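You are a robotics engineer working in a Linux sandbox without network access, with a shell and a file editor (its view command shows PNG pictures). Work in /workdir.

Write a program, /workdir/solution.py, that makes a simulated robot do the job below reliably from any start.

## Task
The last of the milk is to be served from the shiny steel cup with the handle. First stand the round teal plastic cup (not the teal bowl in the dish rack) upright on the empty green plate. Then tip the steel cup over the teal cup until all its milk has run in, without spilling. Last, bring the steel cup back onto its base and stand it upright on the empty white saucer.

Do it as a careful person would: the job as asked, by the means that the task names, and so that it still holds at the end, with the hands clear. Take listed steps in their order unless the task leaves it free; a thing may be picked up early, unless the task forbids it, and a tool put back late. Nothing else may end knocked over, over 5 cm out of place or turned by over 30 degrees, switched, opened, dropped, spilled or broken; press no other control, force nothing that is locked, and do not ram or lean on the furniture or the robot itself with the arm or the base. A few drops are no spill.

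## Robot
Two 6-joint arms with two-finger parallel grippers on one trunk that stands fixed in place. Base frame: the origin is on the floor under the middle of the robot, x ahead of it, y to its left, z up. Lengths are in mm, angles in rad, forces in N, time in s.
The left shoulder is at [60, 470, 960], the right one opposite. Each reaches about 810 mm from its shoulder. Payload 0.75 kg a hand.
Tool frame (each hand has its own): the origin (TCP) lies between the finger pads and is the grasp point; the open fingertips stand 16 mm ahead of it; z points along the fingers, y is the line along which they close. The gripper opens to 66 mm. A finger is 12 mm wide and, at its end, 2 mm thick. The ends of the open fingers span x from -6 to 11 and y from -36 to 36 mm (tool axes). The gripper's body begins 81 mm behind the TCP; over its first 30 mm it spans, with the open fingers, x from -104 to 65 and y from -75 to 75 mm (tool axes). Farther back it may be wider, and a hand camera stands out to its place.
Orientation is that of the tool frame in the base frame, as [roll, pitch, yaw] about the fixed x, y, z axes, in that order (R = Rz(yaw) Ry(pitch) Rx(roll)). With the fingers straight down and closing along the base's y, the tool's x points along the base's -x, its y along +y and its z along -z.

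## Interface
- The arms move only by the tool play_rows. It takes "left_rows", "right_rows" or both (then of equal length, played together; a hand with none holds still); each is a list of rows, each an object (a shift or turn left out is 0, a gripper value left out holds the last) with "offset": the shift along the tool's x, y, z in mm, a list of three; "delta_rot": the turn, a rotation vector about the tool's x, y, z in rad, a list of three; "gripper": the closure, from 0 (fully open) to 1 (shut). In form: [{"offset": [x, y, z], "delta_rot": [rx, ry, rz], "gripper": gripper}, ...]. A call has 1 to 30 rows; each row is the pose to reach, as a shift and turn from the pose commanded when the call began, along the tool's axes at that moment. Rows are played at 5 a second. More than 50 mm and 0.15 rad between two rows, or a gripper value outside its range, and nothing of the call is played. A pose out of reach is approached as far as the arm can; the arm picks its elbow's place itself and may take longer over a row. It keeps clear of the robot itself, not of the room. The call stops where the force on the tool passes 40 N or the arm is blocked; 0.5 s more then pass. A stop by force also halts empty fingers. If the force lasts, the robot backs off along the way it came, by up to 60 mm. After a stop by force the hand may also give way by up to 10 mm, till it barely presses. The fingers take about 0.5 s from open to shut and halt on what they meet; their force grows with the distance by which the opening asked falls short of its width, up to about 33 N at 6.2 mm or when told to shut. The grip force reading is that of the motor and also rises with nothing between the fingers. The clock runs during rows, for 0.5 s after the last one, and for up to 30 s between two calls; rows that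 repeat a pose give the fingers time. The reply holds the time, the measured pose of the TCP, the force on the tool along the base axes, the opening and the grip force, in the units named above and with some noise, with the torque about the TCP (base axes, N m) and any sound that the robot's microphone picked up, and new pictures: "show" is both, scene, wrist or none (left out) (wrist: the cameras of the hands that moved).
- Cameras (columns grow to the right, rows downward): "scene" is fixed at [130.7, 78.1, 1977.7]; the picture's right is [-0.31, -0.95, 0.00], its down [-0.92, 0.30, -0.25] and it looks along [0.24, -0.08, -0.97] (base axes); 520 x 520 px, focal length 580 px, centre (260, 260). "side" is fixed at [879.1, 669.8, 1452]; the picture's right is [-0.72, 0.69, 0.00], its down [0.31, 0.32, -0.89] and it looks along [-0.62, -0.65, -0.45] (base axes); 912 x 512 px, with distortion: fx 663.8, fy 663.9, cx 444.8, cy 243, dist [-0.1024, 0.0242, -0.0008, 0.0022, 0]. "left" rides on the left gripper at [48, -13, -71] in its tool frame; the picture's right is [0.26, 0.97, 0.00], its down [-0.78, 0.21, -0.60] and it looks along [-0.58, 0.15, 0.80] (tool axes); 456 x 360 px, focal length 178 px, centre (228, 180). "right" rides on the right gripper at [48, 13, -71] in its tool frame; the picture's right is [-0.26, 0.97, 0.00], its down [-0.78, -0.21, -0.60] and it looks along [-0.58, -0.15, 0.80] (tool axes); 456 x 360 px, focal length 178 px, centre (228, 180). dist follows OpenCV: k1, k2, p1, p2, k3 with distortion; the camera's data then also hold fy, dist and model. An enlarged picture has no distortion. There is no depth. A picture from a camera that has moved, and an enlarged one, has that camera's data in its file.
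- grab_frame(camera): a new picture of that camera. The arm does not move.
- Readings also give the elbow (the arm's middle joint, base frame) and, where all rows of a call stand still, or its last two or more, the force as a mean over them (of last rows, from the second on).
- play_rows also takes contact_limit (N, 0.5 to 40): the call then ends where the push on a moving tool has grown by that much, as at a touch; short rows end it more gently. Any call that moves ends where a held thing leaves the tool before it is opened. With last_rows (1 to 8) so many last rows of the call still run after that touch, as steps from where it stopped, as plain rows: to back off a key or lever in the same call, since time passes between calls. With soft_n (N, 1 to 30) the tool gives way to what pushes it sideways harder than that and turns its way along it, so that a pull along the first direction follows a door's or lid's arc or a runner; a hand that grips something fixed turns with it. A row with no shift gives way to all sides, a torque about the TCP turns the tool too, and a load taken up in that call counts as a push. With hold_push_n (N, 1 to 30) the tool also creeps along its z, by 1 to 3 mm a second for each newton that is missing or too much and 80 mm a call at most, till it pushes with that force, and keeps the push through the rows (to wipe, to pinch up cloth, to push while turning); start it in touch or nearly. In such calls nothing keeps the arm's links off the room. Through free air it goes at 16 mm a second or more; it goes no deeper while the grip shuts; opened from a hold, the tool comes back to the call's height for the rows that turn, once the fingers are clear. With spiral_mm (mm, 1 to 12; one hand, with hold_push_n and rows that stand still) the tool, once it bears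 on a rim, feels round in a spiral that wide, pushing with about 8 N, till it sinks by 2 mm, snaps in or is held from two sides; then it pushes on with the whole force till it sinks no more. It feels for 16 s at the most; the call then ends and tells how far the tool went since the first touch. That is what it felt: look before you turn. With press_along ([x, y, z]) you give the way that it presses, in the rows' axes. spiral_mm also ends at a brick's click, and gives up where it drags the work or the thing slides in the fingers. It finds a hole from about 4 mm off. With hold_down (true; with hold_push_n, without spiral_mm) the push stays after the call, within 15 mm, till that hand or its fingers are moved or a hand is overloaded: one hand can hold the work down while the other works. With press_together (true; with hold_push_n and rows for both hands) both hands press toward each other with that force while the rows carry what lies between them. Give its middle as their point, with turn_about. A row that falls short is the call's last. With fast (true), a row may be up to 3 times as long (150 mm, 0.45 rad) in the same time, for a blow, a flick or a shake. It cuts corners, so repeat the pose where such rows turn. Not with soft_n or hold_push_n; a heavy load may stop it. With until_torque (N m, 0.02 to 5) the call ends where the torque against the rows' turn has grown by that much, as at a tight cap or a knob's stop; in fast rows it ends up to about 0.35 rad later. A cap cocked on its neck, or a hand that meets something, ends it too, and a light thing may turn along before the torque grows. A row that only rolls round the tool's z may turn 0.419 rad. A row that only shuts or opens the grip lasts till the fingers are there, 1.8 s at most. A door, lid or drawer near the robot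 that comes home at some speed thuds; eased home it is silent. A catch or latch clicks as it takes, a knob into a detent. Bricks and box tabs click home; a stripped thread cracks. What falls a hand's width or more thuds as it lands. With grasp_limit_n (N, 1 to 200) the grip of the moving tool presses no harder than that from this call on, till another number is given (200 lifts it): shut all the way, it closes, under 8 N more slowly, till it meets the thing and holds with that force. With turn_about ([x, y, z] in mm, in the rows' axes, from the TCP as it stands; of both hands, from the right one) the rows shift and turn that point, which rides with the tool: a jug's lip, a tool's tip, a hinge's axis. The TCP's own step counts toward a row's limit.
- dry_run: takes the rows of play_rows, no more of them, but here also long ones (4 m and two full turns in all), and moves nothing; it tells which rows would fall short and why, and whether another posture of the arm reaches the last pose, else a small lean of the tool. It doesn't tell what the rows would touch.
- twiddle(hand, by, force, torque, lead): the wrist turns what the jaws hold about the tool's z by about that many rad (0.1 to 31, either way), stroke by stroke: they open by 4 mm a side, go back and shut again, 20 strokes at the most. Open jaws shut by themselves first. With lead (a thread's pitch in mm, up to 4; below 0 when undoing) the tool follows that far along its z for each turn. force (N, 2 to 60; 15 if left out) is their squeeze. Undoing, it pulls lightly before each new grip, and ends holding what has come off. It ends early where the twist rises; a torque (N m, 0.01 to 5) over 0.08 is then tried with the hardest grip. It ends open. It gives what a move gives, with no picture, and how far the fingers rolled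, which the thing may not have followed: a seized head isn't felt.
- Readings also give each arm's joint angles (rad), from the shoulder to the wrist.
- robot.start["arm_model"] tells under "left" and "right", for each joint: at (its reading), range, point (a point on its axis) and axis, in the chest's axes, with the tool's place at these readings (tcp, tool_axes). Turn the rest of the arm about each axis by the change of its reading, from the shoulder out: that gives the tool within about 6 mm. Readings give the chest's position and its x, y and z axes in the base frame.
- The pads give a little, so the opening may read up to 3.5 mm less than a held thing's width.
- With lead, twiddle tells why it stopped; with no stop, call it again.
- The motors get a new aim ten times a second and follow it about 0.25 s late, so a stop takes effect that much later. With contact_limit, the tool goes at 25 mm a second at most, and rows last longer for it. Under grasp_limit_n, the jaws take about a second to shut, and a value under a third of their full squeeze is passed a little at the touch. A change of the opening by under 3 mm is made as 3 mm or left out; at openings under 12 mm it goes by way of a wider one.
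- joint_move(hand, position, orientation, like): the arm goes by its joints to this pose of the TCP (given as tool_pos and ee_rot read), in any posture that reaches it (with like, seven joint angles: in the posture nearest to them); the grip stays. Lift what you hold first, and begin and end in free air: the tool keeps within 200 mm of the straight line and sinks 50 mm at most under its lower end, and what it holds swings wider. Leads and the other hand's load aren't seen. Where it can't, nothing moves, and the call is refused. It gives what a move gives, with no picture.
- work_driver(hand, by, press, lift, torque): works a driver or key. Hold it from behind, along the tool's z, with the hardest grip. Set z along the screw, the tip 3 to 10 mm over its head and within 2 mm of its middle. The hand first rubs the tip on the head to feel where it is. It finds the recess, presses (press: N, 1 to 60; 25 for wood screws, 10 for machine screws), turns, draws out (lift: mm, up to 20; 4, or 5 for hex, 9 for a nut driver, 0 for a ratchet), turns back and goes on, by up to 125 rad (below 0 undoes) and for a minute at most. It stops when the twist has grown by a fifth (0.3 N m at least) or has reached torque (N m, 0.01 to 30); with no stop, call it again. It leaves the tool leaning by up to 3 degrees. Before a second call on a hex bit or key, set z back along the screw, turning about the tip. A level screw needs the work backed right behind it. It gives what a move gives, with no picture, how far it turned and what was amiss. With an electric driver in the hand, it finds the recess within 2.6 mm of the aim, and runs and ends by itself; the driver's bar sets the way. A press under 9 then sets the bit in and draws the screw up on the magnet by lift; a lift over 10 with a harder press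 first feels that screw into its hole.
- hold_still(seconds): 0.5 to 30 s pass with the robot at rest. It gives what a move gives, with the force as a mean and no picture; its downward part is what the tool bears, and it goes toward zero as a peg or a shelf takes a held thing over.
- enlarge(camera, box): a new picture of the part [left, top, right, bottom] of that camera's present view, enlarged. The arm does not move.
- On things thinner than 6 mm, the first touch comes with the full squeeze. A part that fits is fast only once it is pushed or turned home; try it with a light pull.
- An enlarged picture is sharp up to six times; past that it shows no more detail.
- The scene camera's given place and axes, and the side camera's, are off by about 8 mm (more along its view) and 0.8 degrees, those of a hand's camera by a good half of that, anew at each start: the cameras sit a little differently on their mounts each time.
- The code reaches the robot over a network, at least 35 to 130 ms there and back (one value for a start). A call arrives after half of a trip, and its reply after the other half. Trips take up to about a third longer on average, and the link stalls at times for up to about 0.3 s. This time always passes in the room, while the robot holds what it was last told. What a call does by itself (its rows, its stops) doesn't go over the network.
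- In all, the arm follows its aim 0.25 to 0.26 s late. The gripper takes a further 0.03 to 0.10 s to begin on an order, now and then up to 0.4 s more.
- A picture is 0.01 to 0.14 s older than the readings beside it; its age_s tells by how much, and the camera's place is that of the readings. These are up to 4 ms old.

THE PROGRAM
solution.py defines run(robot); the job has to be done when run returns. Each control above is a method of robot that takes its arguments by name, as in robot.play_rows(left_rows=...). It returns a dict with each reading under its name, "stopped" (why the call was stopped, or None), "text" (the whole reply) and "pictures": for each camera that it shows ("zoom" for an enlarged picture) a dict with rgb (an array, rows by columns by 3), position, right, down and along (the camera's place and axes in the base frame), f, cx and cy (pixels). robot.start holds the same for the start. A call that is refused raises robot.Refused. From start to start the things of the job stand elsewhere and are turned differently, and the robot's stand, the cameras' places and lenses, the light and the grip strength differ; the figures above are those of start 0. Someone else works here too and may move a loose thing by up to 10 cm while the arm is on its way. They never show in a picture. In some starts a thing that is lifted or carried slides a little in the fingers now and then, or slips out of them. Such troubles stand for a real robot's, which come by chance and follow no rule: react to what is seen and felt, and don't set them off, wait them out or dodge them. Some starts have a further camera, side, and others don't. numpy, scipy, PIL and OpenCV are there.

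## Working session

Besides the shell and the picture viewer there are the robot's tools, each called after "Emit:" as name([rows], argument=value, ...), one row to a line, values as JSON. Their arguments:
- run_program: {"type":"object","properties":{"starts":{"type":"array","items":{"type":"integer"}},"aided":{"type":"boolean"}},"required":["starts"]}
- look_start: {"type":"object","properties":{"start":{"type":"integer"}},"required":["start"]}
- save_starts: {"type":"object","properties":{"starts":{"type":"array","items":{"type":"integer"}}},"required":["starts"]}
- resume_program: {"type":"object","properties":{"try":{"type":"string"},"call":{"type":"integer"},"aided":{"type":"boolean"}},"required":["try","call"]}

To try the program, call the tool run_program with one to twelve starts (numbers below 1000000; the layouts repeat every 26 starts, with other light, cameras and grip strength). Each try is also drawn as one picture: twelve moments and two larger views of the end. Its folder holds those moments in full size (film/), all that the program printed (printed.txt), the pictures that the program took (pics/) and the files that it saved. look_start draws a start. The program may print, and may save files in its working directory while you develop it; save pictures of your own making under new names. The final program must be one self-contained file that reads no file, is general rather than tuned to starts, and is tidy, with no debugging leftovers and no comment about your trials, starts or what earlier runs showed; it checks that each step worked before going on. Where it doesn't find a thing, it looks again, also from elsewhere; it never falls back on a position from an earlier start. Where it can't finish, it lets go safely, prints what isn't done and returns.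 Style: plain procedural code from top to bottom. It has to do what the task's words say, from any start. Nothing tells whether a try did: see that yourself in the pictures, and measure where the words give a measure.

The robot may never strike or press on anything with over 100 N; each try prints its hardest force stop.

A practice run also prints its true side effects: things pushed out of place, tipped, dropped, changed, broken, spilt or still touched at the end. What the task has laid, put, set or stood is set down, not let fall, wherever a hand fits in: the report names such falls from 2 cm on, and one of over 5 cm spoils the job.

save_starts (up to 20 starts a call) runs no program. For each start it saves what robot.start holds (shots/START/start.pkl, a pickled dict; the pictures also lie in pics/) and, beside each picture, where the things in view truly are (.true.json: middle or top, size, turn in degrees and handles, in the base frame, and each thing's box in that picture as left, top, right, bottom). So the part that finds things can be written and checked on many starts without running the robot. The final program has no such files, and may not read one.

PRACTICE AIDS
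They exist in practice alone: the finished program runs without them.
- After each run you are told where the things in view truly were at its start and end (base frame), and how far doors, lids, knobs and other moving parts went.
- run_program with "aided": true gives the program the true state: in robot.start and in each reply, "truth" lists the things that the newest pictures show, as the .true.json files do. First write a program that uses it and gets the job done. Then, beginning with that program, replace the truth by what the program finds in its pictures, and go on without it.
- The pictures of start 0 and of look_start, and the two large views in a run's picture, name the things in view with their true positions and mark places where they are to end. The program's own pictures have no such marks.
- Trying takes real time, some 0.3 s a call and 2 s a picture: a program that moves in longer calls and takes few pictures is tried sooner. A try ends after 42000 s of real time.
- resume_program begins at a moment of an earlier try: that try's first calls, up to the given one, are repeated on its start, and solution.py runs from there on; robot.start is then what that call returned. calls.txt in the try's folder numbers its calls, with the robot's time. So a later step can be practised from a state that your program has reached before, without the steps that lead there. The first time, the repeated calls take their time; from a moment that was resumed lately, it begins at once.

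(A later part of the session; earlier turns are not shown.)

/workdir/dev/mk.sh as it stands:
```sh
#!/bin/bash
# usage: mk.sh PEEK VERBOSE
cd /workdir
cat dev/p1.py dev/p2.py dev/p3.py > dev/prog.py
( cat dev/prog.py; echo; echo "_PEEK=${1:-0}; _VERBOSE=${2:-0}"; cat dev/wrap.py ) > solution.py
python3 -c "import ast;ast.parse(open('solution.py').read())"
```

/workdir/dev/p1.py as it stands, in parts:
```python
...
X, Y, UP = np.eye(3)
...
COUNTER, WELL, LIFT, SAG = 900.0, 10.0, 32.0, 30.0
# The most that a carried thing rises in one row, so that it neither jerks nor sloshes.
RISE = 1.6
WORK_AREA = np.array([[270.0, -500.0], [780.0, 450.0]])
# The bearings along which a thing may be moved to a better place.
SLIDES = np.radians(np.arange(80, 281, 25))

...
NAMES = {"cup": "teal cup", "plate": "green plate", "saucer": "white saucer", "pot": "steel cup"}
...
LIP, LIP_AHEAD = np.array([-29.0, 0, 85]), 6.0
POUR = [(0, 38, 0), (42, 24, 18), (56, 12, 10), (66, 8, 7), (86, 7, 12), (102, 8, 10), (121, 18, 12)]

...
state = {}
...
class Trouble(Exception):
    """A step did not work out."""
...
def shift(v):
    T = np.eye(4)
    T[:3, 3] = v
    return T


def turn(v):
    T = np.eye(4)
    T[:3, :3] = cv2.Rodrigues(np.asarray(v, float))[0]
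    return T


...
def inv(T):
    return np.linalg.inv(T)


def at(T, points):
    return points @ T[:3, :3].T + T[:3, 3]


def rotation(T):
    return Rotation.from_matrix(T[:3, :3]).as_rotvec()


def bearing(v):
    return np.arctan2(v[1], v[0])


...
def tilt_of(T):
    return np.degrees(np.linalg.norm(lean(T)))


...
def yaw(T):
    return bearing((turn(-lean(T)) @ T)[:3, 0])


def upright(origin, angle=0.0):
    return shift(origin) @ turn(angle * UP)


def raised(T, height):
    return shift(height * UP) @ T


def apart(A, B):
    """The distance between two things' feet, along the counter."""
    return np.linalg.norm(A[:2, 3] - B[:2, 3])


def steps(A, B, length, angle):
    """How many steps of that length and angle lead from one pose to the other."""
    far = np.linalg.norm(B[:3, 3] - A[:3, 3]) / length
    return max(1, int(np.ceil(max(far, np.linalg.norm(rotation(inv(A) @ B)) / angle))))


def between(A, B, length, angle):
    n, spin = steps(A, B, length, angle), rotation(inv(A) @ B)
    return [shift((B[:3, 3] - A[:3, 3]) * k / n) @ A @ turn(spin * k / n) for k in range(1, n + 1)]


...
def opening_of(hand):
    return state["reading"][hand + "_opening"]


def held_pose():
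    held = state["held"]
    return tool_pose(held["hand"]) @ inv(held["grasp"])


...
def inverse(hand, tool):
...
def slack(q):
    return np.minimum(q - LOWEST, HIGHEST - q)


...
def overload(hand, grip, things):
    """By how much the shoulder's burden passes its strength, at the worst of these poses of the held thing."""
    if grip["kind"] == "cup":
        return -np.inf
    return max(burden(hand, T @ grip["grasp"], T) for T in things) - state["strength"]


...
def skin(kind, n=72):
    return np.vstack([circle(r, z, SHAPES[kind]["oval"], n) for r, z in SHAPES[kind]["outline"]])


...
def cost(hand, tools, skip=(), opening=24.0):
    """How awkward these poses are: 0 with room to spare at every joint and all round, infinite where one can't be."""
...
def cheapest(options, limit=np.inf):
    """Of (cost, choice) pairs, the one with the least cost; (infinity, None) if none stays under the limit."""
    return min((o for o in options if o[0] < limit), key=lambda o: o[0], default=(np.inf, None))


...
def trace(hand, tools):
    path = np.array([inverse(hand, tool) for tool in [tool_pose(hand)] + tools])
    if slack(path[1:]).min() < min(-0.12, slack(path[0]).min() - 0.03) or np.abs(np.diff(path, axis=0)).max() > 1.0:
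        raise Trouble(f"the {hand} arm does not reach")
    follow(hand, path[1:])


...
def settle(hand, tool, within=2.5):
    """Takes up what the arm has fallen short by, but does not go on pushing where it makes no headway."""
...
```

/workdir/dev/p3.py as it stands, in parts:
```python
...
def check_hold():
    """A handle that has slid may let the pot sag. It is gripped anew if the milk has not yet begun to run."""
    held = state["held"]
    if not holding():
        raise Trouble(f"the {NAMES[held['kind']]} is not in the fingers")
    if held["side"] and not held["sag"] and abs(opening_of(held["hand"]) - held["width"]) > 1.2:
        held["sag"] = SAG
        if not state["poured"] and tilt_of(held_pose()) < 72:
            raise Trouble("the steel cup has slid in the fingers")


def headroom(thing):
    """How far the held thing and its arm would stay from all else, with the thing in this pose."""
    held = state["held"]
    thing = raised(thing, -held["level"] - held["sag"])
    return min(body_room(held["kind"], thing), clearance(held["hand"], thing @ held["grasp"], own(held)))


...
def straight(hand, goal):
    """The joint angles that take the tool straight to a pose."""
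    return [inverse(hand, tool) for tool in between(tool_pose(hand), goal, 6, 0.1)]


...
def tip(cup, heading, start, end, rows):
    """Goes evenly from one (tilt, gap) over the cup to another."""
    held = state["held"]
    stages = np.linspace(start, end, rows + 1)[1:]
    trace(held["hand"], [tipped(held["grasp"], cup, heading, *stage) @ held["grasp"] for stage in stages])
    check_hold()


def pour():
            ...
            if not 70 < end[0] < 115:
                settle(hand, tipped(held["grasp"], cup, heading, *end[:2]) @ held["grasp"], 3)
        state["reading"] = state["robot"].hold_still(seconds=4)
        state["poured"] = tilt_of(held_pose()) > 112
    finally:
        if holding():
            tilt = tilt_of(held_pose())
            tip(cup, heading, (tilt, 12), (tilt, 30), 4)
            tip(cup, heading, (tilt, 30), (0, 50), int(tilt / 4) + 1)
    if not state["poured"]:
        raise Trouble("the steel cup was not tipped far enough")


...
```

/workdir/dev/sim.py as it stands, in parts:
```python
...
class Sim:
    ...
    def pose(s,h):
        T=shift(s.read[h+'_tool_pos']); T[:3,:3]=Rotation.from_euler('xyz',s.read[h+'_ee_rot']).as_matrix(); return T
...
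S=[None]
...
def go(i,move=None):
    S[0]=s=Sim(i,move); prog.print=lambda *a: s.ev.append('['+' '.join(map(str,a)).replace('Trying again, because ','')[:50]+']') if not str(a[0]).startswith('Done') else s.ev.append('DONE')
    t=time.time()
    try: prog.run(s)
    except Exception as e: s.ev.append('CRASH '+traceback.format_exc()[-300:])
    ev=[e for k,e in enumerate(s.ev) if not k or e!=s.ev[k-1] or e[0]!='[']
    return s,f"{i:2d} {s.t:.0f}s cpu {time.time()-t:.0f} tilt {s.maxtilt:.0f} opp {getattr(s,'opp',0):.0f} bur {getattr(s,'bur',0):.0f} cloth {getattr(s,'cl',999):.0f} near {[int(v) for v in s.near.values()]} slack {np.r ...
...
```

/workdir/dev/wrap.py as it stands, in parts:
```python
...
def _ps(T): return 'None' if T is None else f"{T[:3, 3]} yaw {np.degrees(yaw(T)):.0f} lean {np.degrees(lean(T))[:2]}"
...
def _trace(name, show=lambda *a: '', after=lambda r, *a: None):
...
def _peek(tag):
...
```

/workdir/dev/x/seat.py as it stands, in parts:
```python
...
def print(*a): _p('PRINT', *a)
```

```bash
cd /workdir && sed -n 302,352p dev/p3.py; echo ------; cat dev/wrap.py; echo ------; cat dev/x/hang.py; echo ------; cat dev/x/induce.py
```

```text
    note("pot", held_pose())
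    check_hold()


def lift(goal):
    """Raises what is held a little at a time, as the arm takes up its weight, and feels that the grip still holds."""
    held = state["held"]
    held["aloft"] = True
    for _ in range(steps(held_pose(), goal, 5 * RISE, 0.1) + 6):
        way = between(held_pose(), goal, RISE, 0.02)
        if len(way) < 4:
            return
        trace(held["hand"], [T @ held["grasp"] for T in way[:5]])
        check_hold()


def carry(goal):
    """Takes what is held to a pose, as low over the counter as the things on it allow."""
    held, start = state["held"], held_pose()
    hand, grasp, level = held["hand"], held["grasp"], held["level"] + held["sag"]
    options = []
    for height in LIFT + np.array([0, 15, 35, 60, 90]):
        first, last = (raised(T, max(COUNTER + level + height - T[2, 3], 0)) for T in (start, goal))
        first = upright(first[:3, 3], yaw(first))
        pace = np.clip(RISE * apart(first, last) / max(last[2, 3] - first[2, 3], 1), RISE, 14)
        for early in (0.5, 0.8, 0.2):
            midway = upright((first[:3, 3] + last[:3, 3]) / 2, yaw(first)) @ turn(early * rotation(inv(first) @ last))
            way = [first] + between(first, midway, pace, 0.07) + between(midway, last, pace, 0.07)
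            joints = np.array([inverse(hand, T @ grasp) for T in way])
            if slack(joints).min() > -0.08 and np.abs(np.diff(joints, axis=0)).max() < 0.6:
                tight = max(22 - min(headroom(T) for T in way[::2]), 0)
                strain = max(overload(hand, held, way[1:] or way), 0) / 3
                options.append((height / 100 + tight + strain + abs(early - 0.5), way))
    way = cheapest(options, 20)[1]
    if way is None:
        raise Trouble(f"there is no clear way for the {NAMES[held['kind']]}")
    lift(way[0])
    way = way[1:] + between(way[-1], goal, 8, 0.05)
    for k in range(0, len(way), 16):
        trace(hand, [T @ grasp for T in way[k:k + 16]])
        check_hold()
    settle(hand, goal @ grasp, 4)


def straight(hand, goal):
    """The joint angles that take the tool straight to a pose."""
    return [inverse(hand, tool) for tool in between(tool_pose(hand), goal, 6, 0.1)]


def back_off():
    """Draws the hand back the way it came, lifts it by the shoulder, and opens it."""
------

# ======================= dev wrapper =======================
import builtins, pickle, sys, time, traceback
_OUT = open('out.txt', 'w', buffering=1); _LOG = []; _T = {'truth': None, 'clock': 0, 'calls': 0, 'pics': 0}
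_TN = {'cup': 'plastic cup', 'plate': 'bread plate', 'saucer': 'saucer', 'pot': 'milk pot'}
np.set_printoptions(precision=1, suppress=True, linewidth=200)
def _p(*a): builtins.print(f"[{_T['clock']:6.1f} c{_T['calls']}]", *a, file=_OUT)
def print(*a): _p('PRINT', *a); builtins.print(*a)
def _true(kind):
    for t in _T['truth'] or []:
        if t['name'] == _TN[kind]: return t
def _ts(kind):
    t = _true(kind)
    if not t: return ''
    c = np.array(t['centre']); a = np.radians(t['yaw'] + (180 if kind == 'pot' else 0))
    if kind == 'pot' and t['tilt'] < 20: c = c - 18 * compass(a)
    return f"true {c[:2]} foot {t['foot_top_z'][0]} yaw {(np.degrees(a) + 180) % 360 - 180:.0f} tilt {t['tilt']}"
def _ps(T): return 'None' if T is None else f"{T[:3, 3]} yaw {np.degrees(yaw(T)):.0f} lean {np.degrees(lean(T))[:2]}"
class _Robot:
    def __init__(s, r): s.r = r; s.start = r.start; s.Refused = r.Refused
    def __getattr__(s, name):
        def call(**k):
            _T['calls'] += 1
            r = getattr(s.r, name)(**k)
            _T['clock'] = r.get('clock', _T['clock'])
            if r.get('truth') is not None and r.get('pictures'):
                tr = r['truth']; _T['truth'] = tr['things'] if isinstance(tr, dict) else tr
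            if name in ('play_rows', 'hold_still'):
                h = 'left' if 'left_rows' in k else 'right'
                extra = [l for l in r['text'].split('\n') if any(w in l.lower() for w in ('sound', 'heard', 'short', 'stopp', 'slip', 'left the'))]
                if r['stopped'] or extra: _p('   !!', r['stopped'], extra)
                if state['held'] and r[state['held']['hand'] + '_grasp_force'] < (7 if state['held']['kind'] == 'cup' else 15): _p('   ~~ weak grip', r[state['held']['hand'] + '_grasp_force'], r[state['held']['hand'] + '_opening'])
                if name == 'play_rows' and k[h + '_rows'][0].get('gripper') == 1: _p('   shut', r[h + '_opening'])
                if _VERBOSE and name == 'play_rows':
                    _p('    ', h, len(k[h + '_rows']), np.array(r[h + '_tool_pos']), 'F', np.array(r[h + '_ft_force']), 'o', r[h + '_opening'], 'q', np.degrees(np.array(r[h + '_joint angles']))[[0, 1, 3, 4, 5, 6]])
            return r
        return call
_fit = fit
def fit(kind, guess, picture, *a):
    t = time.process_time(); score, T = _fit(kind, guess, picture, *a)
    stack = [f.name for f in traceback.extract_stack()[-7:-1] if not f.name.startswith('_') and f.name not in ('sight', 'call', 'run')]
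    pic = {k: v for k, v in picture.items() if isinstance(k, str)}; pic['mask'] = pic['mask'].astype(np.uint8)
    _LOG.append(dict(pic=pic, cam=_T['cam'], kind=kind, guess=guess, args=a, T=T, score=score, tag=stack[-1], truth=_T['truth'], clock=_T['clock'], read={k: v for k, v in state['reading'].items() if k not in ('pictures', 'text', 'arm_model', 'truth')}))
    _p(f"  #{len(_LOG) - 1} {stack[-1]} {_T['cam']} {kind} {score:.2f} {_ps(T)} moved {T[:3, 3] - guess[:3, 3]} {_ts(kind)}")
    return score, T
_snap = snap
def snap(camera, *a):
    _T['cam'] = camera; _T['pics'] += 1
    return _snap(camera, *a)
def _trace(name, show=lambda *a: '', after=lambda r, *a: None):
    f = globals()[name]
    def _g(*a, **k):
        try: _p(name, show(*a))
        except Exception as e: _p(name, 'LOGERR', repr(e))
        r = f(*a, **k)
        try: s = after(r, *a)
        except Exception as e: s = 'LOGERR ' + repr(e)
        if s: _p('  ->', s)
        return r
    globals()[name] = _g
def _peek(tag):
    if not _PEEK: return
    cam = 'side' if 'side' in _T['cams'] else 'scene'
    p = _T['cams'][cam]; p = dict(p, f=p.get('f', p.get('fx')))
    c = held_pose()[:3, 3] + 30 * held_pose()[:3, 2] if state['held'] else tool_pose(_T['hand'])[:3, 3]
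    uv = project(p, c); r = 130 * pixels_per_mm(p, c); H, W = p['rgb'].shape[:2]
    box = [int(np.clip(uv[0] - r, 0, W - 30)), int(np.clip(uv[1] - r, 0, H - 30)), int(np.clip(uv[0] + r, 30, W)), int(np.clip(uv[1] + r, 30, H))]
    pic = state['robot'].enlarge(camera=cam, box=box)['pictures']['zoom']
    _LOG.append(dict(pic=pic, cam=cam, kind=None, tag=tag, truth=_T['truth'], clock=_T['clock']))
    _p(f"  #{len(_LOG) - 1} peek {tag}", _ts(state['held']['kind']) if state['held'] else '', '| held', _ps(held_pose()) if state['held'] else '')
def _own(h):
    if not _PEEK: return
    pic = state['robot'].enlarge(camera=h, box=[114, 70, 342, 250])['pictures']['zoom']
    _LOG.append(dict(pic=pic, cam=h, kind=None, tag='own %.1f' % opening_of(h), truth=_T['truth'], clock=_T['clock']))
_trace('calibrate', lambda h: h, lambda r, h: str(state['lens'][h]['position']))
_trace('take', lambda h, g: (_T.update(hand=h), f"{h} {g['kind']} side={g.get('side')} q={np.degrees(inverse(h, world[g['kind']] @ g['grasp']))}")[1],
       lambda r, h, g: (_peek('taken'), _own(h), f"opening {opening_of(h)} level {state['held']['level']:.1f} grasp off {(inv(g['grasp']) @ state['held']['grasp'])[:3, 3]}")[2])
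_trace('carry', _ps, lambda r, g: (_peek('carried'), f"{_ps(held_pose())} opening {opening_of(state['held']['hand'])}")[1])
_trace('arrive', _ps, lambda r, g: (_peek('arrived'), f"{_ps(held_pose())} opening {opening_of(state['held']['hand'])}")[1])
_trace('cradle', lambda w: '', lambda r, w: state['held']['side'] and 'CR ' + ' '.join(f"{T[2, 3] - 900 - state['held']['level']:.0f}:{tilt_of(U) / 3.86:.0f}" for T, U in list(zip(w, r))[::-1][::4][::-1]))
_trace('slide', _ps, lambda r, g: (_peek('slid'), f"{_ps(held_pose())} opening {opening_of(state['held']['hand'])}")[1])
_trace('put_down', _ps, lambda r, s: _peek('put'))
_trace('let_go', lambda: (_peek('letgo'), _ps(held_pose()))[1])
_trace('guide', lambda *a: '', lambda r, *a: f"place {r} held {_ps(held_pose())}")
_trace('post_watch', lambda *a: '', lambda r, *a: (lambda h: f"{h} {tool_pose(h)[:3, 3]} q={np.degrees(inverse(h, tool_pose(h)))}")(OTHER[state['held']['hand']]))
_trace('tip', lambda c, h, a, b, n: f'to {b}')
for _n in ('pour', 'clear_hands', 'overlook'): _trace(_n)
_trace('stand_on', lambda d: d)
def _dump():
    for e in _LOG:
        p = e['pic'] = dict(e['pic'])
        p['rgb'] = cv2.imencode('.jpg', p['rgb'], [cv2.IMWRITE_JPEG_QUALITY, 96, cv2.IMWRITE_JPEG_SAMPLING_FACTOR, cv2.IMWRITE_JPEG_SAMPLING_FACTOR_444])[1]
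        if 'mask' in p: p['mask'] = cv2.imencode('.png', p['mask'].astype(np.uint8))[1]
    pickle.dump(_LOG, open('log.pkl', 'wb'))
_run = run
def run(robot):
    _T['cams'] = robot.start['pictures']
    try: _run(_Robot(robot))
    except Exception: _p(traceback.format_exc()); builtins.print('CRASH', traceback.format_exc()[-400:])
    finally:
        _p('end; pictures', _T['pics']); _dump()
------
def seat_handle(hand):
    _seat0(hand); _S['seat'] = f"o {opening_of(hand)} side {_S['grip']['side']} hand {hand}"
_cl = cradle_limit
def cradle_limit(T):
    s = _cl(T)
    while s > 0 and at(leaned_back(T, s), skin('pot', 12))[:, 2].min() < COUNTER + state['held']['level'] + 4: s -= 0.02
    return max(s, 0)
def pour():
    global CRADLE
    h = state['held']; hand = h['hand']; v = _variant()
    CRADLE = v[2]
    T = held_pose(); goal = upright(np.r_[T[:2, 3], COUNTER + h['level'] + 85], yaw(T)); carry(goal)
    trace(hand, between(tool_pose(hand), leaned_back(goal, cradle_limit(goal)) @ h['grasp'], 5, 0.04))
    _force_peek('before'); a = _ts('pot').split('yaw')[-1]; lean0 = tilt_of(held_pose())
    play(hand, [{'gripper': 1 - 22 / 66}] * 4 + [{'gripper': 1.0}] * 4)
    _force_peek('induced'); _S['n'] += 1; b = _ts('pot').split('yaw')[-1]; o = opening_of(hand)
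    if o < 0.8: _p(f"   !! TRIAL {v} {_S['seat']} lean {lean0:.0f} | {a} -> DROPPED"); raise SystemExit
    trace(hand, between(tool_pose(hand), goal @ h['grasp'], 5, 0.05))
    _force_peek('upright')
    _p(f"   !! TRIAL {v} {_S['seat']} lean {lean0:.0f} | {a} -> {b} opening {o} -> upright {_ts('pot').split('yaw')[-1]} opening {opening_of(hand)}")
    if _true('pot') and _true('pot')['tilt'] > 50 or _S['n'] >= _TRIALS: raise SystemExit
    CRADLE = (0.001, 0.001); h['sag'] = SAG
    raise Trouble('next')
_lg0 = let_go
def let_go():
    try: _lg0()
    except Trouble: _p('   !! HANGS'); raise SystemExit
------

# ======================= practice-only test hook: loosen the grip once full, once empty =======================
_I = {'full': 0, 'empty': 0}
_follow = trace
def trace(hand, tools):
    _follow(hand, tools)
    h = state['held']
    if not (h and h['side'] and h['aloft'] and sys._getframe(1).f_code.co_name == 'carry'): return
    names = [f.name for f in traceback.extract_stack()]
    key = 'full' if 'pour' in names else 'empty' if 'stand_on' in names else None
    if key is None or _I[key] or key not in _WHEN: return
    _I[key] = 1
    seed = int(abs(state['robot'].start['left_tool_pos'][0] * 10 + state['robot'].start['right_tool_pos'][1] * 70)) + (key == 'empty')
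    gap, n = _KINDS[seed % len(_KINDS)]
    play(hand, [{'gripper': 1 - gap / 66}] * n + [{'gripper': 1.0}] * 4)
    _p(f'   !! INDUCED {key} {gap} {n} width {h["width"]} -> {opening_of(hand)}'); _force_peek('induced'); check_hold()
def _force_peek(tag):
    global _PEEK
    old, _PEEK = _PEEK, 1; _peek(tag); _PEEK = old
_lw = lower
def lower(spot):
    sag = state['held']['sag']
    if sag: _force_peek('before lower'); a = _ts('pot').split('yaw')[-1]
    n = len(_STEPS); _lw(spot)
    if sag: _force_peek('after lower'); _p('   !! LOWER', a, '->', _ts('pot').split('yaw')[-1], 'early %.0f' % (held_pose()[2, 3] - spot[2, 3]), 'opening', opening_of(state['held']['hand']), 'z', _STEPS[n:])
_STEPS = []
_ln = line
def line(hand, *a):
    _ln(hand, *a)
    if sys._getframe(1).f_code.co_name == 'lower': _STEPS.append(round(float(held_pose()[2, 3] - 900), 1))
_lg = let_go
def let_go():
    sag = state['held']['sag']
    if sag: _force_peek('before letgo'); a = _ts('pot').split('yaw')[-1]
    _lg()
    if sag: _force_peek('after letgo'); _p('   !! LETGO', a, '->', _ts('pot').split('yaw')[-1])
_WHEN = ('full', 'empty'); _KINDS = [(21, 4), (16, 4), (21, 3), (13, 5)]
_KINDS = [(16, 4), (18, 3), (15, 5), (21, 2)]
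_find = find
def find(kind):
    t = _true('pot')
    if t and t['tilt'] > 60 and not state['held']: raise SystemError('pot lies on its side: test over')
    _find(kind)
```

```bash
cd /workdir && cp dev/prog_c11.py solution.py && python3 - <<'EOF'
import re
p1=open('dev/p1.py').read(); p3=open('dev/p3.py').read(); w=open('dev/wrap.py').read()
def rep(s,a,b):
    assert s.count(a)==1,(s.count(a),a)
    return s.replace(a,b)
p1=rep(p1,'''RISE = 1.6
''','''RISE = 1.6
# The forward tilts at which the pot may be carried by its handle. At the first it hangs in balance.
HANGS = (0.87, 0.65, 0)
''')
p1=rep(p1,'POUR = [(0, 38, 0), (42, 24, 18), (56, 12, 10), (66, 8, 7),','POUR = [(50, 38, 0), (52, 24, 6), (58, 12, 6), (66, 8, 7),')
p3=rep(p3,'abs(opening_of(held["hand"]) - held["width"]) > 1.2','abs(opening_of(held["hand"]) - held["width"]) > 1.6')
a=p3.index('def lift(goal):'); b=p3.index('def straight(hand, goal):')
p3=p3[:a]+'''def foot(T):
    """The height of the held thing's lowest point in this pose."""
    return at(T, skin(state["held"]["kind"], 24))[:, 2].min()


def slung(T, tilt):
    """A pot on its handle rolled to this forward tilt: the hand keeps its place and heading, the foot its height."""
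    held = state["held"]
    if not held["side"]:
        return T
    tool, rolled = T @ held["grasp"], T @ turn((np.arctan2(T[2, 0], T[2, 2]) - tilt) * Y)
    rolled = turn((bearing(tool[:3, 2]) - bearing((rolled @ held["grasp"])[:3, 2])) * UP) @ rolled
    return shift(np.r_[tool[:2, 3] - (rolled @ held["grasp"])[:2, 3], foot(T) - foot(rolled)]) @ rolled


def lift(goal, pace=1):
    """Raises what is held a little at a time, as the arm takes up its weight, and feels that the grip still holds."""
    held = state["held"]
    held["aloft"] = True
    for _ in range(steps(held_pose(), goal, 5 * RISE, 0.1) + 6):
        way = between(held_pose(), goal, pace * RISE, pace * 0.02)
        if len(way) < 4:
            return
        trace(held["hand"], [T @ held["grasp"] for T in way[:5]])
        check_hold()


def crossings(start, goal, tilt):
    """The ways from over one upright pose to over another with this tilt, each with its cost. The lower the better."""
    held = state["held"]
    hand, level = held["hand"], held["level"] + held["sag"]
    for height in LIFT + np.array([0, 15, 35, 60, 90]):
        first, last = (raised(T, max(COUNTER + level + height - T[2, 3], 0)) for T in (start, goal))
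        first = upright(first[:3, 3], yaw(first))
        pace = np.clip(RISE * apart(first, last) / max(last[2, 3] - first[2, 3], 1), RISE, 14)
        for early in (0.5, 0.8, 0.2):
            midway = upright((first[:3, 3] + last[:3, 3]) / 2, yaw(first)) @ turn(early * rotation(inv(first) @ last))
            way = [first] + between(first, midway, pace, 0.07) + between(midway, last, pace, 0.07)
            way = [slung(T, tilt) for T in way]
            joints = np.array([inverse(hand, T @ held["grasp"]) for T in way])
            if slack(joints).min() > -0.08 and np.abs(np.diff(joints, axis=0)).max() < 0.6:
                tight = max(22 - min(headroom(T) for T in way[::2]), 0)
                strain = max(overload(hand, held, way[1:]), 0) / 3
                yield height / 100 + tight + strain + abs(early - 0.5), way


def carry(goal):
    """Takes what is held to a pose. Upright, the pot would swing if its handle slid, so it travels as it would hang."""
    held, start = state["held"], held_pose()
    low = raised(start, max(COUNTER + held["level"] + LIFT / 2 - foot(start), 0))
    options = []
    for tilt in HANGS if held["roll"] and not held["sag"] else [0]:
        price, way = cheapest(crossings(slung(start, 0), slung(goal, 0), tilt), 20)
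        if tilt:
            price += max(min(10, headroom(low) - 2) - min(headroom(slung(low, k * tilt)) for k in (0.3, 0.6, 1)), 0)
        options.append((price - 4 * tilt, (tilt, way)))
    choice = cheapest(options)[1]
    if choice is None:
        raise Trouble(f"there is no clear way for the {NAMES[held['kind']]}")
    tilt, way = choice
    if tilt:
        lift(low)
        lift(slung(low, tilt), 2)
    lift(way[0])
    way = way[1:] + between(way[-1], slung(goal, tilt), 8, 0.05) + between(slung(goal, tilt), goal, 8, 0.05)
    for k in range(0, len(way), 16):
        trace(held["hand"], [T @ held["grasp"] for T in way[k:k + 16]])
        check_hold()
    settle(held["hand"], goal @ held["grasp"], 4)


'''+p3[b:]
p3=rep(p3,'tip(cup, heading, (tilt, 30), (0, 50), int(tilt / 4) + 1)','tip(cup, heading, (tilt, 30), (POUR[0][0], 50), int(tilt / 7) + 1)')
w='\n'.join(l for l in w.split('\n') if not l.startswith("_trace('arrive'") and not l.startswith("_trace('cradle'"))
w=rep(w,"_trace('slide',","_trace('lift', lambda g, *a: _ps(g), lambda r, g, *a: state['held']['side'] and (_peek('lifted'), f\"LIFTED tilt {tilt_of(held_pose()):.0f} foot {foot(held_pose()) - 900 - state['held']['level']:.0f} opening {opening_of(state['held']['hand'])}\")[1])\n_trace('slide',")
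open('dev/p1.py','w').write(p1); open('dev/p3.py','w').write(p3); open('dev/wrap.py','w').write(w)
EOF
bash dev/mk.sh 1 0; awk 'length>120{print FILENAME": "FNR}' dev/prog.py; cat dev/sim.py; cat dev/wraptest.py; cat dev/brief.sh
```

```text
# kinematic stand-in: perfect arm, perfect sight
from off import *
import prog,builtins,traceback
np.set_printoptions(precision=1,suppress=True,linewidth=200)
class Sim:
    class Refused(Exception): pass
    def __init__(s,i,move=None):
        s.start,th=setup(i); s.true=dict(world); s.read=dict(s.start); s.held=None; s.t=0; s.near={}; s.maxtilt=0; s.ev=[]; s.minq=np.full(6,9.)
        s.jug=[np.array(t['centre']) for t in th if t['name']=='milk jug']
        if not s.jug:
            c=[t for t in th if t['name']=='wiping cloth']; s.jug=[np.array([657,c[0]['centre'][1]-10,960])] if c else []
        s.cy=s.jug[0][1]+10 if s.jug else None
        if move: 
            for k,d in move.items(): s.true[k]=shift(d)@s.true[k]
    def cloth(s,T):
        if T[2,3]>905 or not s.cy: return 999
        return np.hypot(max(abs(T[0,3]-564)-50,0),max(abs(T[1,3]-s.cy)-100,0))-37
    def pose(s,h):
        T=shift(s.read[h+'_tool_pos']); T[:3,:3]=Rotation.from_euler('xyz',s.read[h+'_ee_rot']).as_matrix(); return T
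    def hold_still(s,seconds): s.t+=seconds; return dict(s.read)
    def play_rows(s,**k):
        h='left' if 'left_rows' in k else 'right'; T0=s.pose(h); s.t+=0.2*len(k[h+'_rows'])+0.6
        for r in k[h+'_rows']:
            T=T0@shift(r.get('offset',[0,0,0]))@turn(r.get('delta_rot',[0,0,0]))
            if s.held and s.held[0]==h:
                kind=s.held[1]; P_=T@inv(s.held[2]); floor=900+9*any(apart(P_,s.true[d])<60 for d in ('plate','saucer'))
                if P_[2,3]<floor: T=raised(T,floor-P_[2,3]); P_=T@inv(s.held[2])
                s.true[kind]=P_; s.maxtilt=max(s.maxtilt,tilt_of(P_))
            s.read[h+'_tool_pos']=T[:3,3].copy(); s.read[h+'_ee_rot']=Rotation.from_matrix(T[:3,:3]).as_euler('xyz')
            q=inverse(h,T); s.minq=np.minimum(s.minq,slack(q))
            if s.held and s.held[0]==h:
                pq=getattr(s,'pq',q); d=q-pq
                if d[1]*d[2]<-1e-7: s.opp=min(getattr(s,'opp',999),np.degrees(q[2]))
                s.bur=max(getattr(s,'bur',0),burden(h,T,s.true['pot'])*(s.held[1]=='pot' and s.true['pot'][2,3]>912)); s.cl=min(getattr(s,'cl',999),s.cloth(s.true[s.held[1]]))
                s.top=max(getattr(s,'top',0),(s.true[s.held[1]][2,3]-900)*(s.maxtilt<1))
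            s.pq=q
            pts,rad=balls(h,T,s.read[h+'_opening'])
            for j in s.jug:
                for dx,R in ((23,43),(-45,8),(-64,8)):
                    out=np.linalg.norm(pts[:,:2]-(j[:2]+[dx,0]),axis=1)-R; over=pts[:,2]-1020
                    s.near['jug']=min(s.near.get('jug',999),np.min(np.hypot(np.maximum(out,0),np.maximum(over,0))-rad))
            o,orad=balls(OTHER[h],s.pose(OTHER[h]),66)
            s.near['arm']=min(s.near.get('arm',999),np.min(np.linalg.norm(pts[:,None]-o,axis=2)-rad[:,None]-orad))
            s.near['top']=min(s.near.get('top',999),np.min(pts[:,2]-rad)-900)
            if 'gripper' in r:
                op=66*(1-r['gripper'])
                if op<1 and not s.held and not getattr(s,'armed',0): op=0
                elif op<1 and not s.held:
                    s.armed=0
                    kind=min(('cup','pot'),key=lambda k:apart(s.true[k],T)); g=inv(s.true[kind])@T; s.held=(h,kind,g); s.t0=s.true[kind].copy()
                    op=5.5 if kind=='pot' and g[0,3]>45 and abs(g[2,2])<0.8 else 3.5; s.ev.append(f"{h[0]}:{kind}{'H' if op>5 else ''}")
                elif op<1: op=s.read[h+'_opening']
                elif s.held and s.held[0]==h:
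                    k=s.held[1]; s.ev[-1]+=f"({apart(s.true[k],s.t0):.0f},{np.degrees(rotation(inv(s.t0)@s.true[k])[2]):.0f})" if k=='pot' and apart(s.true[k],s.true['saucer'])>20 else ''; s.held=None
                s.read[h+'_opening']=op
        return dict(s.read,stopped=None)
S=[None]
prog.order_for=lambda hand,q: forward(hand,q)
prog.calibrate=lambda h: None
prog.sight=lambda cam,kind,*a,**k: S[0].true[kind].copy()
prog.search=lambda cam,kind,*a: S[0].true[kind].copy()
prog.still_there=lambda *a: True
if hasattr(prog,'milk_in_cup'): prog.milk_in_cup=lambda *a: True
_sl=prog.slide
def _slide(g):
    if state['held']['side']: S[0].ev.append(f'pull{apart(g,held_pose()):.0f}')
    _sl(g)
prog.slide=_slide
_tk=prog.take
def _take(h,g):
    T=world[g['kind']]; q=np.degrees(inverse(h,T@g['grasp']))
    S[0].ev.append(f"<p{np.degrees(np.arcsin(-g['grasp'][2,2])):.0f} e{q[2]:.0f} w{q[4]:.0f}"+(f" rel{(np.degrees(yaw(T)-bearing(T[:3,3]-SHOULDER[h]))+180)%360-180:.0f} d{np.linalg.norm((T[:3,3]-SHOULDER[h])[:2]):.0f}>" if g['kind']=='pot' else '>'))
    S[0].armed=1; _tk(h,g)
prog.take=_take
def go(i,move=None):
    S[0]=s=Sim(i,move); prog.print=lambda *a: s.ev.append('['+' '.join(map(str,a)).replace('Trying again, because ','')[:50]+']') if not str(a[0]).startswith('Done') else s.ev.append('DONE')
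    t=time.time()
    try: prog.run(s)
    except Exception as e: s.ev.append('CRASH '+traceback.format_exc()[-300:])
    ev=[e for k,e in enumerate(s.ev) if not k or e!=s.ev[k-1] or e[0]!='[']
    return s,f"{i:2d} {s.t:.0f}s cpu {time.time()-t:.0f} tilt {s.maxtilt:.0f} opp {getattr(s,'opp',0):.0f} bur {getattr(s,'bur',0):.0f} cloth {getattr(s,'cl',999):.0f} near {[int(v) for v in s.near.values()]} slack {np.round(s.minq,2).min():.2f}@{np.argmin(s.minq)} "+' '.join(ev)
if __name__=='__main__':
    for i in eval(sys.argv[1]): print(go(i)[1],flush=True)
# runs solution.py (with wrapper) on the kinematic stand-in
import sys,os,types
from sim import *
src=open('solution.py').read(); M=types.ModuleType('sol'); 
os.makedirs('/tmp/wt',exist_ok=True); s=Sim(int(sys.argv[1])); S[0]=s; os.chdir('/tmp/wt'); exec(compile(src,'solution.py','exec'),M.__dict__)
for n in ('order_for','calibrate','sight','search','still_there','milk_in_cup'):
    if hasattr(prog,n): setattr(M,n,getattr(prog,n) if n!='order_for' else (lambda h,q: M.forward(h,q)))
_t=M.take
def _tt(h,g): s.armed=1; _t(h,g)
M.take=_tt
M._PEEK=0; s.read['text']=''
M.run(s); t=open('out.txt').read(); print('LOGERR' in t, t[-300:])
#!/bin/bash
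# brief.sh RUNPREFIX : one block per start with takes, troubles and the end
cd /workdir
for d in runs/$1*; do
  echo "== $(basename $d): $(tail -1 $d/out.txt | cut -c1-30)"
  grep "take \|PRINT\|!!\|~~\|Traceback" $d/out.txt | sed 's/; the commanded.*//; s/  */ /g; s/PRINT Trying again, because/>>/; s/PRINT Done.*/DONE/; s/ q=\[.*//; s/^\[ *\([0-9]*\)\.[0-9] c\([0-9]*\)\]/c\2/; s/(the readings.*//; s/take //; s/ side=/ /' | cut -c1-110 | tr '\n' '|' | cut -c1-${2:-900}; echo
done
```

```bash
cd /workdir && export OMP_NUM_THREADS=1 PYTHONPATH=$PYTHONPATH:dev && nproc && cat > dev/simh.py <<'EOF'
from sim import *
import sim
_lf=prog.lift
def _lift(g,pace=1):
    if pace==2: S[0].ev.append(f'hang{tilt_of(g):.0f}')
    _lf(g,pace)
prog.lift=_lift
_c=prog.carry
def _carry(g):
    if state['held']['side']: S[0].ev.append('C')
    _c(g)
prog.carry=_carry
for i in eval(sys.argv[1]): print(go(i)[1],flush=True)
EOF
(for k in 0 1 2 3; do python3 dev/simh.py "range($k,26,4)" > /tmp/s$k.txt 2>&1 & done; wait); cat /tmp/s[0-3].txt | sort -n | sed 's/<[^>]*>//g; s/  */ /g' | cut -c1-220
```

```text
1
 0 225s cpu 14 tilt 121 opp 56 bur 360 cloth 82 near [47, 52, 26] slack 0.16@4 r:cup l:potH pull2(2,84) l:potH C hang50 C hang50 DONE
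 1 217s cpu 13 tilt 121 opp 46 bur 421 cloth 141 near [149, 73, 28] slack 0.18@4 r:cup l:pot(136,84) l:potH C hang50 C hang50 DONE
 2 211s cpu 13 tilt 121 opp 47 bur 436 cloth 133 near [148, 91, 28] slack 0.18@4 r:cup l:pot(92,-48) r:potH C hang50 C hang50 DONE
 3 213s cpu 14 tilt 121 opp 50 bur 399 cloth 999 near [111, 26] slack 0.03@4 r:cup r:potH pull2(2,24) r:potH C hang50 C hang50 DONE
 4 181s cpu 9 tilt 121 opp 54 bur 459 cloth 142 near [144, 87, 26] slack 0.00@4 r:cup r:potH pull15 C hang50 C hang50 DONE
 5 215s cpu 14 tilt 121 opp 45 bur 435 cloth 111 near [24, 78, 26] slack -0.04@4 r:cup l:potH pull44(44,-84) l:potH C hang50 C hang50 DONE
 6 184s cpu 8 tilt 121 opp 49 bur 350 cloth 999 near [97, 29] slack 0.02@4 r:cup l:potH C hang50 C hang50 DONE
 7 219s cpu 15 tilt 121 opp 48 bur 385 cloth 999 near [109, 26] slack 0.05@4 r:cup r:pot(136,84) r:potH C hang50 C hang50 DONE
 8 221s cpu 16 tilt 121 opp 35 bur 427 cloth 999 near [95, 28] slack 0.03@2 r:cup r:pot(201,120) r:potH C hang50 C hang50 DONE
 9 180s cpu 9 tilt 121 opp 52 bur 379 cloth 999 near [65, 26] slack 0.05@4 r:cup r:potH C hang50 C hang50 DONE
10 247s cpu 16 tilt 121 opp 53 bur 404 cloth 999 near [105, 26] slack -0.11@4 r:cup r:potH C hang50 [the right arm does not reach the white saucer] C hang50(2,12) l:potH C hang50 DONE
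11 222s cpu 15 tilt 121 opp 48 bur 428 cloth 141 near [85, 97, 26] slack -0.06@4 r:cup l:potH pull45(45,-36) l:potH C hang50 C hang50 DONE
12 218s cpu 12 tilt 121 opp 44 bur 411 cloth 56 near [118, 93, 26] slack 0.12@0 r:cup l:pot(45,84) l:potH C hang50 C hang50 DONE
13 216s cpu 15 tilt 121 opp 38 bur 358 cloth 999 near [63, 26] slack -0.10@4 r:cup l:pot(92,96) l:potH C hang50 C hang50 DONE
14 181s cpu 8 tilt 121 opp 61 bur 411 cloth 999 near [73, 26] slack -0.04@4 r:cup l:potH C hang50 C hang50 DONE
15 184s cpu 9 tilt 121 opp 58 bur 377 cloth 999 near [120, 29] slack -0.05@4 r:cup l:potH C hang50 C hang50 DONE
16 219s cpu 16 tilt 121 opp 41 bur 362 cloth 999 near [135, 26] slack 0.05@4 r:cup r:pot(48,-72) r:potH C hang50 C hang50 DONE
17 183s cpu 10 tilt 121 opp 48 bur 448 cloth 128 near [163, 76, 26] slack 0.00@4 r:cup r:potH pull15 C hang50 C hang50 DONE
18 186s cpu 9 tilt 121 opp 56 bur 431 cloth 999 near [82, 26] slack -0.11@4 r:cup l:potH C hang50 C hang50 DONE
19 323s cpu 26 tilt 121 opp 45 bur 444 cloth 999 near [72, 26] slack -0.05@4 r:cup r:potH pull47(47,-48) r:potH C hang50 [the right arm does not reach the white saucer] C hang50(89,-48) l:potH pull45(45,-48) l:potH C han
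20 216s cpu 12 tilt 121 opp 49 bur 450 cloth 999 near [54, 26] slack -0.03@4 r:cup l:pot(47,96) r:potH C hang50 C hang50 DONE
21 227s cpu 15 tilt 121 opp 41 bur 462 cloth 999 near [89, 26] slack -0.00@4 r:cup r:pot(202,-120) r:potH C hang50 C hang50 DONE
22 211s cpu 14 tilt 121 opp 56 bur 448 cloth 104 near [73, 69, 29] slack 0.13@0 r:cup l:potH pull2(2,36) l:potH C hang50 C hang50 DONE
23 179s cpu 7 tilt 121 opp 55 bur 449 cloth 120 near [37, 68, 26] slack 0.15@4 r:cup l:potH C hang50 C hang50 DONE
24 221s cpu 9 tilt 121 opp 40 bur 398 cloth 79 near [36, 56, 29] slack 0.00@4 r:cup l:potH pull3(3,60) l:potH C hang50 C hang50 DONE
25 320s cpu 17 tilt 121 opp 45 bur 444 cloth 999 near [94, 28] slack -0.03@4 r:cup r:potH pull2(2,-48) r:potH C hang50 [the right arm does not reach the white saucer] C hang50(134,-60) l:potH pull1(1,-24) l:potH C hang50
```

```bash
cd /workdir && export OMP_NUM_THREADS=1 PYTHONPATH=$PYTHONPATH:dev && cat > dev/simq.py <<'EOF'
from sim import *
import sim
_tr=prog.trace
W={}
def _trace(h,tools):
    names=[f.name for f in traceback.extract_stack()][-5:-1]
    if state['held'] and state['held']['side']:
        q=np.array([inverse(h,T) for T in tools]); s=slack(q); i,j=np.unravel_index(np.argmin(s),s.shape)
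        key='/'.join(n for n in names if n in('lift','carry','tip','pour','stand_on','put_back','slide','lower'))
        if s.min()<W.get(key,(9,))[0]: W[key]=(round(s.min(),2),int(j),round(q[i,j],2),round(tilt_of(tools[i]@inv(state['held']['grasp']))))
    _tr(h,tools)
prog.trace=_trace
for i in eval(sys.argv[1]):
    W.clear(); r=go(i)[1]; print(i,{k:tuple(map(float,v)) for k,v in W.items() if v[0]<0.0},flush=True)
EOF
python3 dev/simq.py "[5,10,11,13,14,15,18,19]"; cp dev/prog.py /tmp/prog_h.py; cp dev/prog_c11.py dev/prog.py; echo c11; python3 dev/simq.py "[5,10,11,13,14,15,18,19]"; cp /tmp/prog_h.py dev/prog.py
```

```text
5 {'slide': (-0.04, 4.0, 0.16, 0.0)}
10 {}
11 {}
13 {}
14 {}
15 {}
18 {}
19 {}
c11
5 {'slide': (-0.04, 4.0, 0.16, 0.0)}
10 {'pour/carry/lift': (-0.04, 4.0, 0.16, 0.0)}
11 {}
13 {}
14 {}
15 {}
18 {}
19 {}
```

```bash
cd /workdir && export OMP_NUM_THREADS=1 PYTHONPATH=$PYTHONPATH:dev && bash dev/mk.sh 1 0 && python3 dev/wraptest.py 3
```

```text
Done: the milk is in the teal cup on the green plate, and the steel cup stands on the saucer.
False 5.5
[   0.0 c99]    ~~ weak grip 0.1 5.5
[   0.0 c99] let_go [410.5  64.1 915.1] yaw -177 lean [-0.  0.]
[   0.0 c106]    shut 0
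[   0.0 c108] clear_hands 
[   0.0 c110] PRINT Done: the milk is in the teal cup on the green plate, and the steel cup stands on the saucer.
[   0.0 c110] end; pictures 0
```

Emit:
run_program(starts=[170,171,173,174,179,160], aided=true)

```text
start 170: the program ran to its end; ended at 243 s after 178 calls; force stops 0; side effects: none; picture: runs/083_start170/film.png
truly, at the start (base frame, mm): plastic cup middle [536.0, -124.0, 925.0], turned 157.0 degrees; bread plate middle [351.0, -10.0, 911.0], turned -84.0 degrees; milk pot middle [546.0, 83.0, 942.0], turned -113.0 degrees; saucer middle [341.0, 324.0, 911.0], turned 177.0 degrees; wiping cloth middle [564.0, 450.0, 901.0], its own corners [[516.0, 551.0, 901.0], [514.0, 353.0, 901.0], [519.0, 350.0, 903.0], [517.0, 549.0, 904.0]], 53% lying open; milk jug middle [657.0, 440.0, 960.0], turned 0.0 degrees; strawberry middle [625.0, 614.0, 917.0], turned -91.0 degrees; fruit dish middle [640.0, 610.0, 921.0], turned -90.0 degrees
truly, at the end (base frame, mm): plastic cup middle [350.0, -13.0, 934.0], turned -175.0 degrees; bread plate middle [351.0, -10.0, 911.0], turned -84.0 degrees; milk pot middle [329.0, 324.0, 952.0], turned -40.0 degrees; saucer middle [342.0, 321.0, 911.0], turned 178.0 degrees; wiping cloth middle [564.0, 450.0, 901.0], its own corners [[516.0, 551.0, 901.0], [514.0, 353.0, 901.0], [519.0, 350.0, 903.0], [517.0, 549.0, 904.0]], 53% lying open; milk jug middle [657.0, 440.0, 960.0], turned 0.0 degrees; strawberry middle [625.0, 614.0, 917.0], turned -91.0 degrees; fruit dish middle [640.0, 610.0, 921.0], turned -90.0 degrees
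Done: the milk is in the teal cup on the green plate, and the steel cup stands on the saucer.

start 171: the program ran to its end; ended at 250 s after 177 calls; force stops 0; side effects: none; picture: runs/083_start171/film.png
truly, at the start (base frame, mm): plastic cup middle [615.0, -86.0, 925.0], turned 89.0 degrees; bread plate middle [343.0, -60.0, 911.0], turned -5.0 degrees; milk pot middle [533.0, 119.0, 942.0], turned -3.0 degrees; saucer middle [323.0, 237.0, 911.0], turned -94.0 degrees
truly, at the end (base frame, mm): plastic cup middle [344.0, -59.0, 934.0], turned 122.0 degrees; bread plate middle [343.0, -60.0, 911.0], turned -5.0 degrees; milk pot middle [309.0, 242.0, 951.0], turned -33.0 degrees; saucer middle [323.0, 237.0, 911.0], turned -94.0 degrees; wiping cloth middle [564.0, 350.0, 901.0], its own corners [[516.0, 451.0, 901.0], [514.0, 253.0, 901.0], [519.0, 250.0, 903.0], [517.0, 449.0, 904.0]], 53% lying open; fruit dish middle [640.0, 510.0, 921.0], turned -90.0 degrees; milk jug middle [657.0, 340.0, 960.0], turned 0.0 degrees
Done: the milk is in the teal cup on the green plate, and the steel cup stands on the saucer.

start 173: the program ran to its end; ended at 260 s after 180 calls; force stops 0; side effects: none; picture: runs/083_start173/film.png
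truly, at the start (base frame, mm): plastic cup middle [614.0, -181.0, 925.0], turned -131.0 degrees; bread plate middle [346.0, -210.0, 911.0], turned 61.0 degrees; milk pot middle [592.0, -13.0, 942.0], turned -6.0 degrees; saucer middle [320.0, 173.0, 911.0], turned -90.0 degrees; pestle middle [620.0, 580.0, 970.0], turned -90.0 degrees; strawberry middle [625.0, 414.0, 917.0], turned -91.0 degrees; fruit dish middle [640.0, 410.0, 921.0], turned -90.0 degrees; wiping cloth middle [564.0, 250.0, 901.0], its own corners [[516.0, 351.0, 901.0], [514.0, 153.0, 901.0], [519.0, 150.0, 903.0], [517.0, 349.0, 904.0]], 53% lying open
truly, at the end (base frame, mm): plastic cup middle [351.0, -212.0, 934.0], turned -113.0 degrees; bread plate middle [346.0, -210.0, 911.0], turned 61.0 degrees; milk pot middle [305.0, 174.0, 951.0], turned 22.0 degrees; saucer middle [320.0, 173.0, 911.0], turned -90.0 degrees; pestle middle [620.0, 580.0, 970.0], turned -90.0 degrees; strawberry middle [625.0, 414.0, 917.0], turned -91.0 degrees; fruit dish middle [640.0, 410.0, 921.0], turned -90.0 degrees; wiping cloth middle [564.0, 250.0, 901.0], its own corners [[516.0, 351.0, 901.0], [514.0, 153.0, 901.0], [519.0, 150.0, 903.0], [517.0, 349.0, 904.0]], 53% lying open; strawberry middle [657.0, 410.0, 920.0], turned -90.0 degrees
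truly, parts that move: cutlery unit top drawer slides from 0 (shut) to 576 (open) mm: 0 at the start, 0 to 0 on the way, 0 at the end
Done: the milk is in the teal cup on the green plate, and the steel cup stands on the saucer.

start 174: the program ran to its end; ended at 251 s after 188 calls; force stops 0; side effects: none; picture: runs/083_start174/film.png
truly, at the start (base frame, mm): plastic cup middle [597.0, -234.0, 925.0], turned -13.0 degrees; bread plate middle [371.0, -68.0, 911.0], turned -12.0 degrees; milk pot middle [607.0, 130.0, 942.0], turned 41.0 degrees; saucer middle [368.0, 294.0, 911.0], turned 12.0 degrees; wiping cloth middle [564.0, 350.0, 901.0], its own corners [[516.0, 451.0, 901.0], [514.0, 253.0, 901.0], [519.0, 250.0, 903.0], [517.0, 449.0, 904.0]], 53% lying open; strawberry middle [625.0, 514.0, 917.0], turned -91.0 degrees; fruit dish middle [640.0, 510.0, 921.0], turned -90.0 degrees; strawberry middle [657.0, 510.0, 920.0], turned -90.0 degrees; pestle middle [620.0, 680.0, 970.0], turned -90.0 degrees; milk jug middle [657.0, 340.0, 960.0], turned 0.0 degrees
truly, at the end (base frame, mm): plastic cup middle [373.0, -68.0, 934.0], turned 19.0 degrees; bread plate middle [371.0, -68.0, 911.0], turned -12.0 degrees; milk pot middle [353.0, 291.0, 951.0], turned -1.0 degrees; saucer middle [368.0, 294.0, 911.0], turned 13.0 degrees; wiping cloth middle [564.0, 350.0, 901.0], its own corners [[516.0, 451.0, 901.0], [514.0, 253.0, 901.0], [519.0, 250.0, 903.0], [517.0, 449.0, 904.0]], 53% lying open; strawberry middle [625.0, 514.0, 917.0], turned -91.0 degrees; fruit dish middle [640.0, 510.0, 921.0], turned -90.0 degrees; strawberry middle [657.0, 510.0, 920.0], turned -90.0 degrees; pestle middle [620.0, 680.0, 970.0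], turned -90.0 degrees; milk jug middle [657.0, 340.0, 960.0], turned 0.0 degrees
Done: the milk is in the teal cup on the green plate, and the steel cup stands on the saucer.

start 179: the program ran to its end; ended at 495 s after 349 calls; force stops 2, the hardest at 40 N; side effects: none; picture: runs/083_start179/film.png
truly, at the start (base frame, mm): plastic cup middle [607.0, -231.0, 925.0], turned -178.0 degrees; bread plate middle [398.0, -133.0, 911.0], turned -3.0 degrees; milk pot middle [587.0, 43.0, 942.0], turned -1.0 degrees; saucer middle [356.0, 215.0, 911.0], turned 172.0 degrees
truly, at the end (base frame, mm): plastic cup middle [409.0, -132.0, 934.0], turned -152.0 degrees; bread plate middle [398.0, -133.0, 911.0], turned -3.0 degrees; milk pot middle [340.0, 215.0, 951.0], turned -27.0 degrees; saucer middle [356.0, 215.0, 911.0], turned 172.0 degrees; wiping cloth middle [614.0, 300.0, 901.0], its own corners [[566.0, 401.0, 901.0], [564.0, 203.0, 901.0], [569.0, 200.0, 903.0], [567.0, 399.0, 904.0]], 53% lying open
Trying again, because the steel cup is not where it was
Trying again, because the left arm was stopped: stopped in row 4 (left hand): the force on the tool passed its limit at 40 N (the readings are from after the stop); the commanded pose is now the measured one
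Trying again, because the right arm does not reach the white saucer
Done: the milk is in the teal cup on the green plate, and the steel cup stands on the saucer.

start 160: the program ran to its end; ended at 260 s after 199 calls; force stops 0; side effects: none; picture: runs/083_start160/film.png
truly, at the start (base frame, mm): plastic cup middle [612.0, -278.0, 925.0], turned 14.0 degrees; bread plate middle [378.0, -281.0, 911.0], turned 88.0 degrees; milk pot middle [568.0, -36.0, 942.0], turned 22.0 degrees; saucer middle [417.0, 153.0, 911.0], turned -23.0 degrees; pestle middle [620.0, 580.0, 970.0], turned -90.0 degrees; strawberry middle [625.0, 414.0, 917.0], turned -91.0 degrees; fruit dish middle [640.0, 410.0, 921.0], turned -90.0 degrees; wiping cloth middle [564.0, 250.0, 901.0], its own corners [[516.0, 351.0, 901.0], [514.0, 153.0, 901.0], [519.0, 150.0, 903.0], [517.0, 349.0, 904.0]], 53% lying open
truly, at the end (base frame, mm): plastic cup middle [383.0, -282.0, 934.0], turned 38.0 degrees; bread plate middle [378.0, -281.0, 911.0], turned 88.0 degrees; milk pot middle [401.0, 153.0, 951.0], turned 13.0 degrees; saucer middle [417.0, 153.0, 911.0], turned -23.0 degrees; pestle middle [620.0, 580.0, 970.0], turned -90.0 degrees; strawberry middle [625.0, 414.0, 917.0], turned -91.0 degrees; fruit dish middle [640.0, 410.0, 921.0], turned -90.0 degrees; wiping cloth middle [564.0, 250.0, 901.0], its own corners [[516.0, 351.0, 901.0], [514.0, 153.0, 901.0], [519.0, 150.0, 903.0], [517.0, 349.0, 904.0]], 53% lying open; strawberry middle [657.0, 410.0, 920.0], turned -90.0 degrees
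truly, parts that move: blender dial turns from 0 (shut) to 120 (open) degrees: 0 at the start, 0 to 0 on the way, 0 at the end
Done: the milk is in the teal cup on the green plate, and the steel cup stands on the saucer.
```

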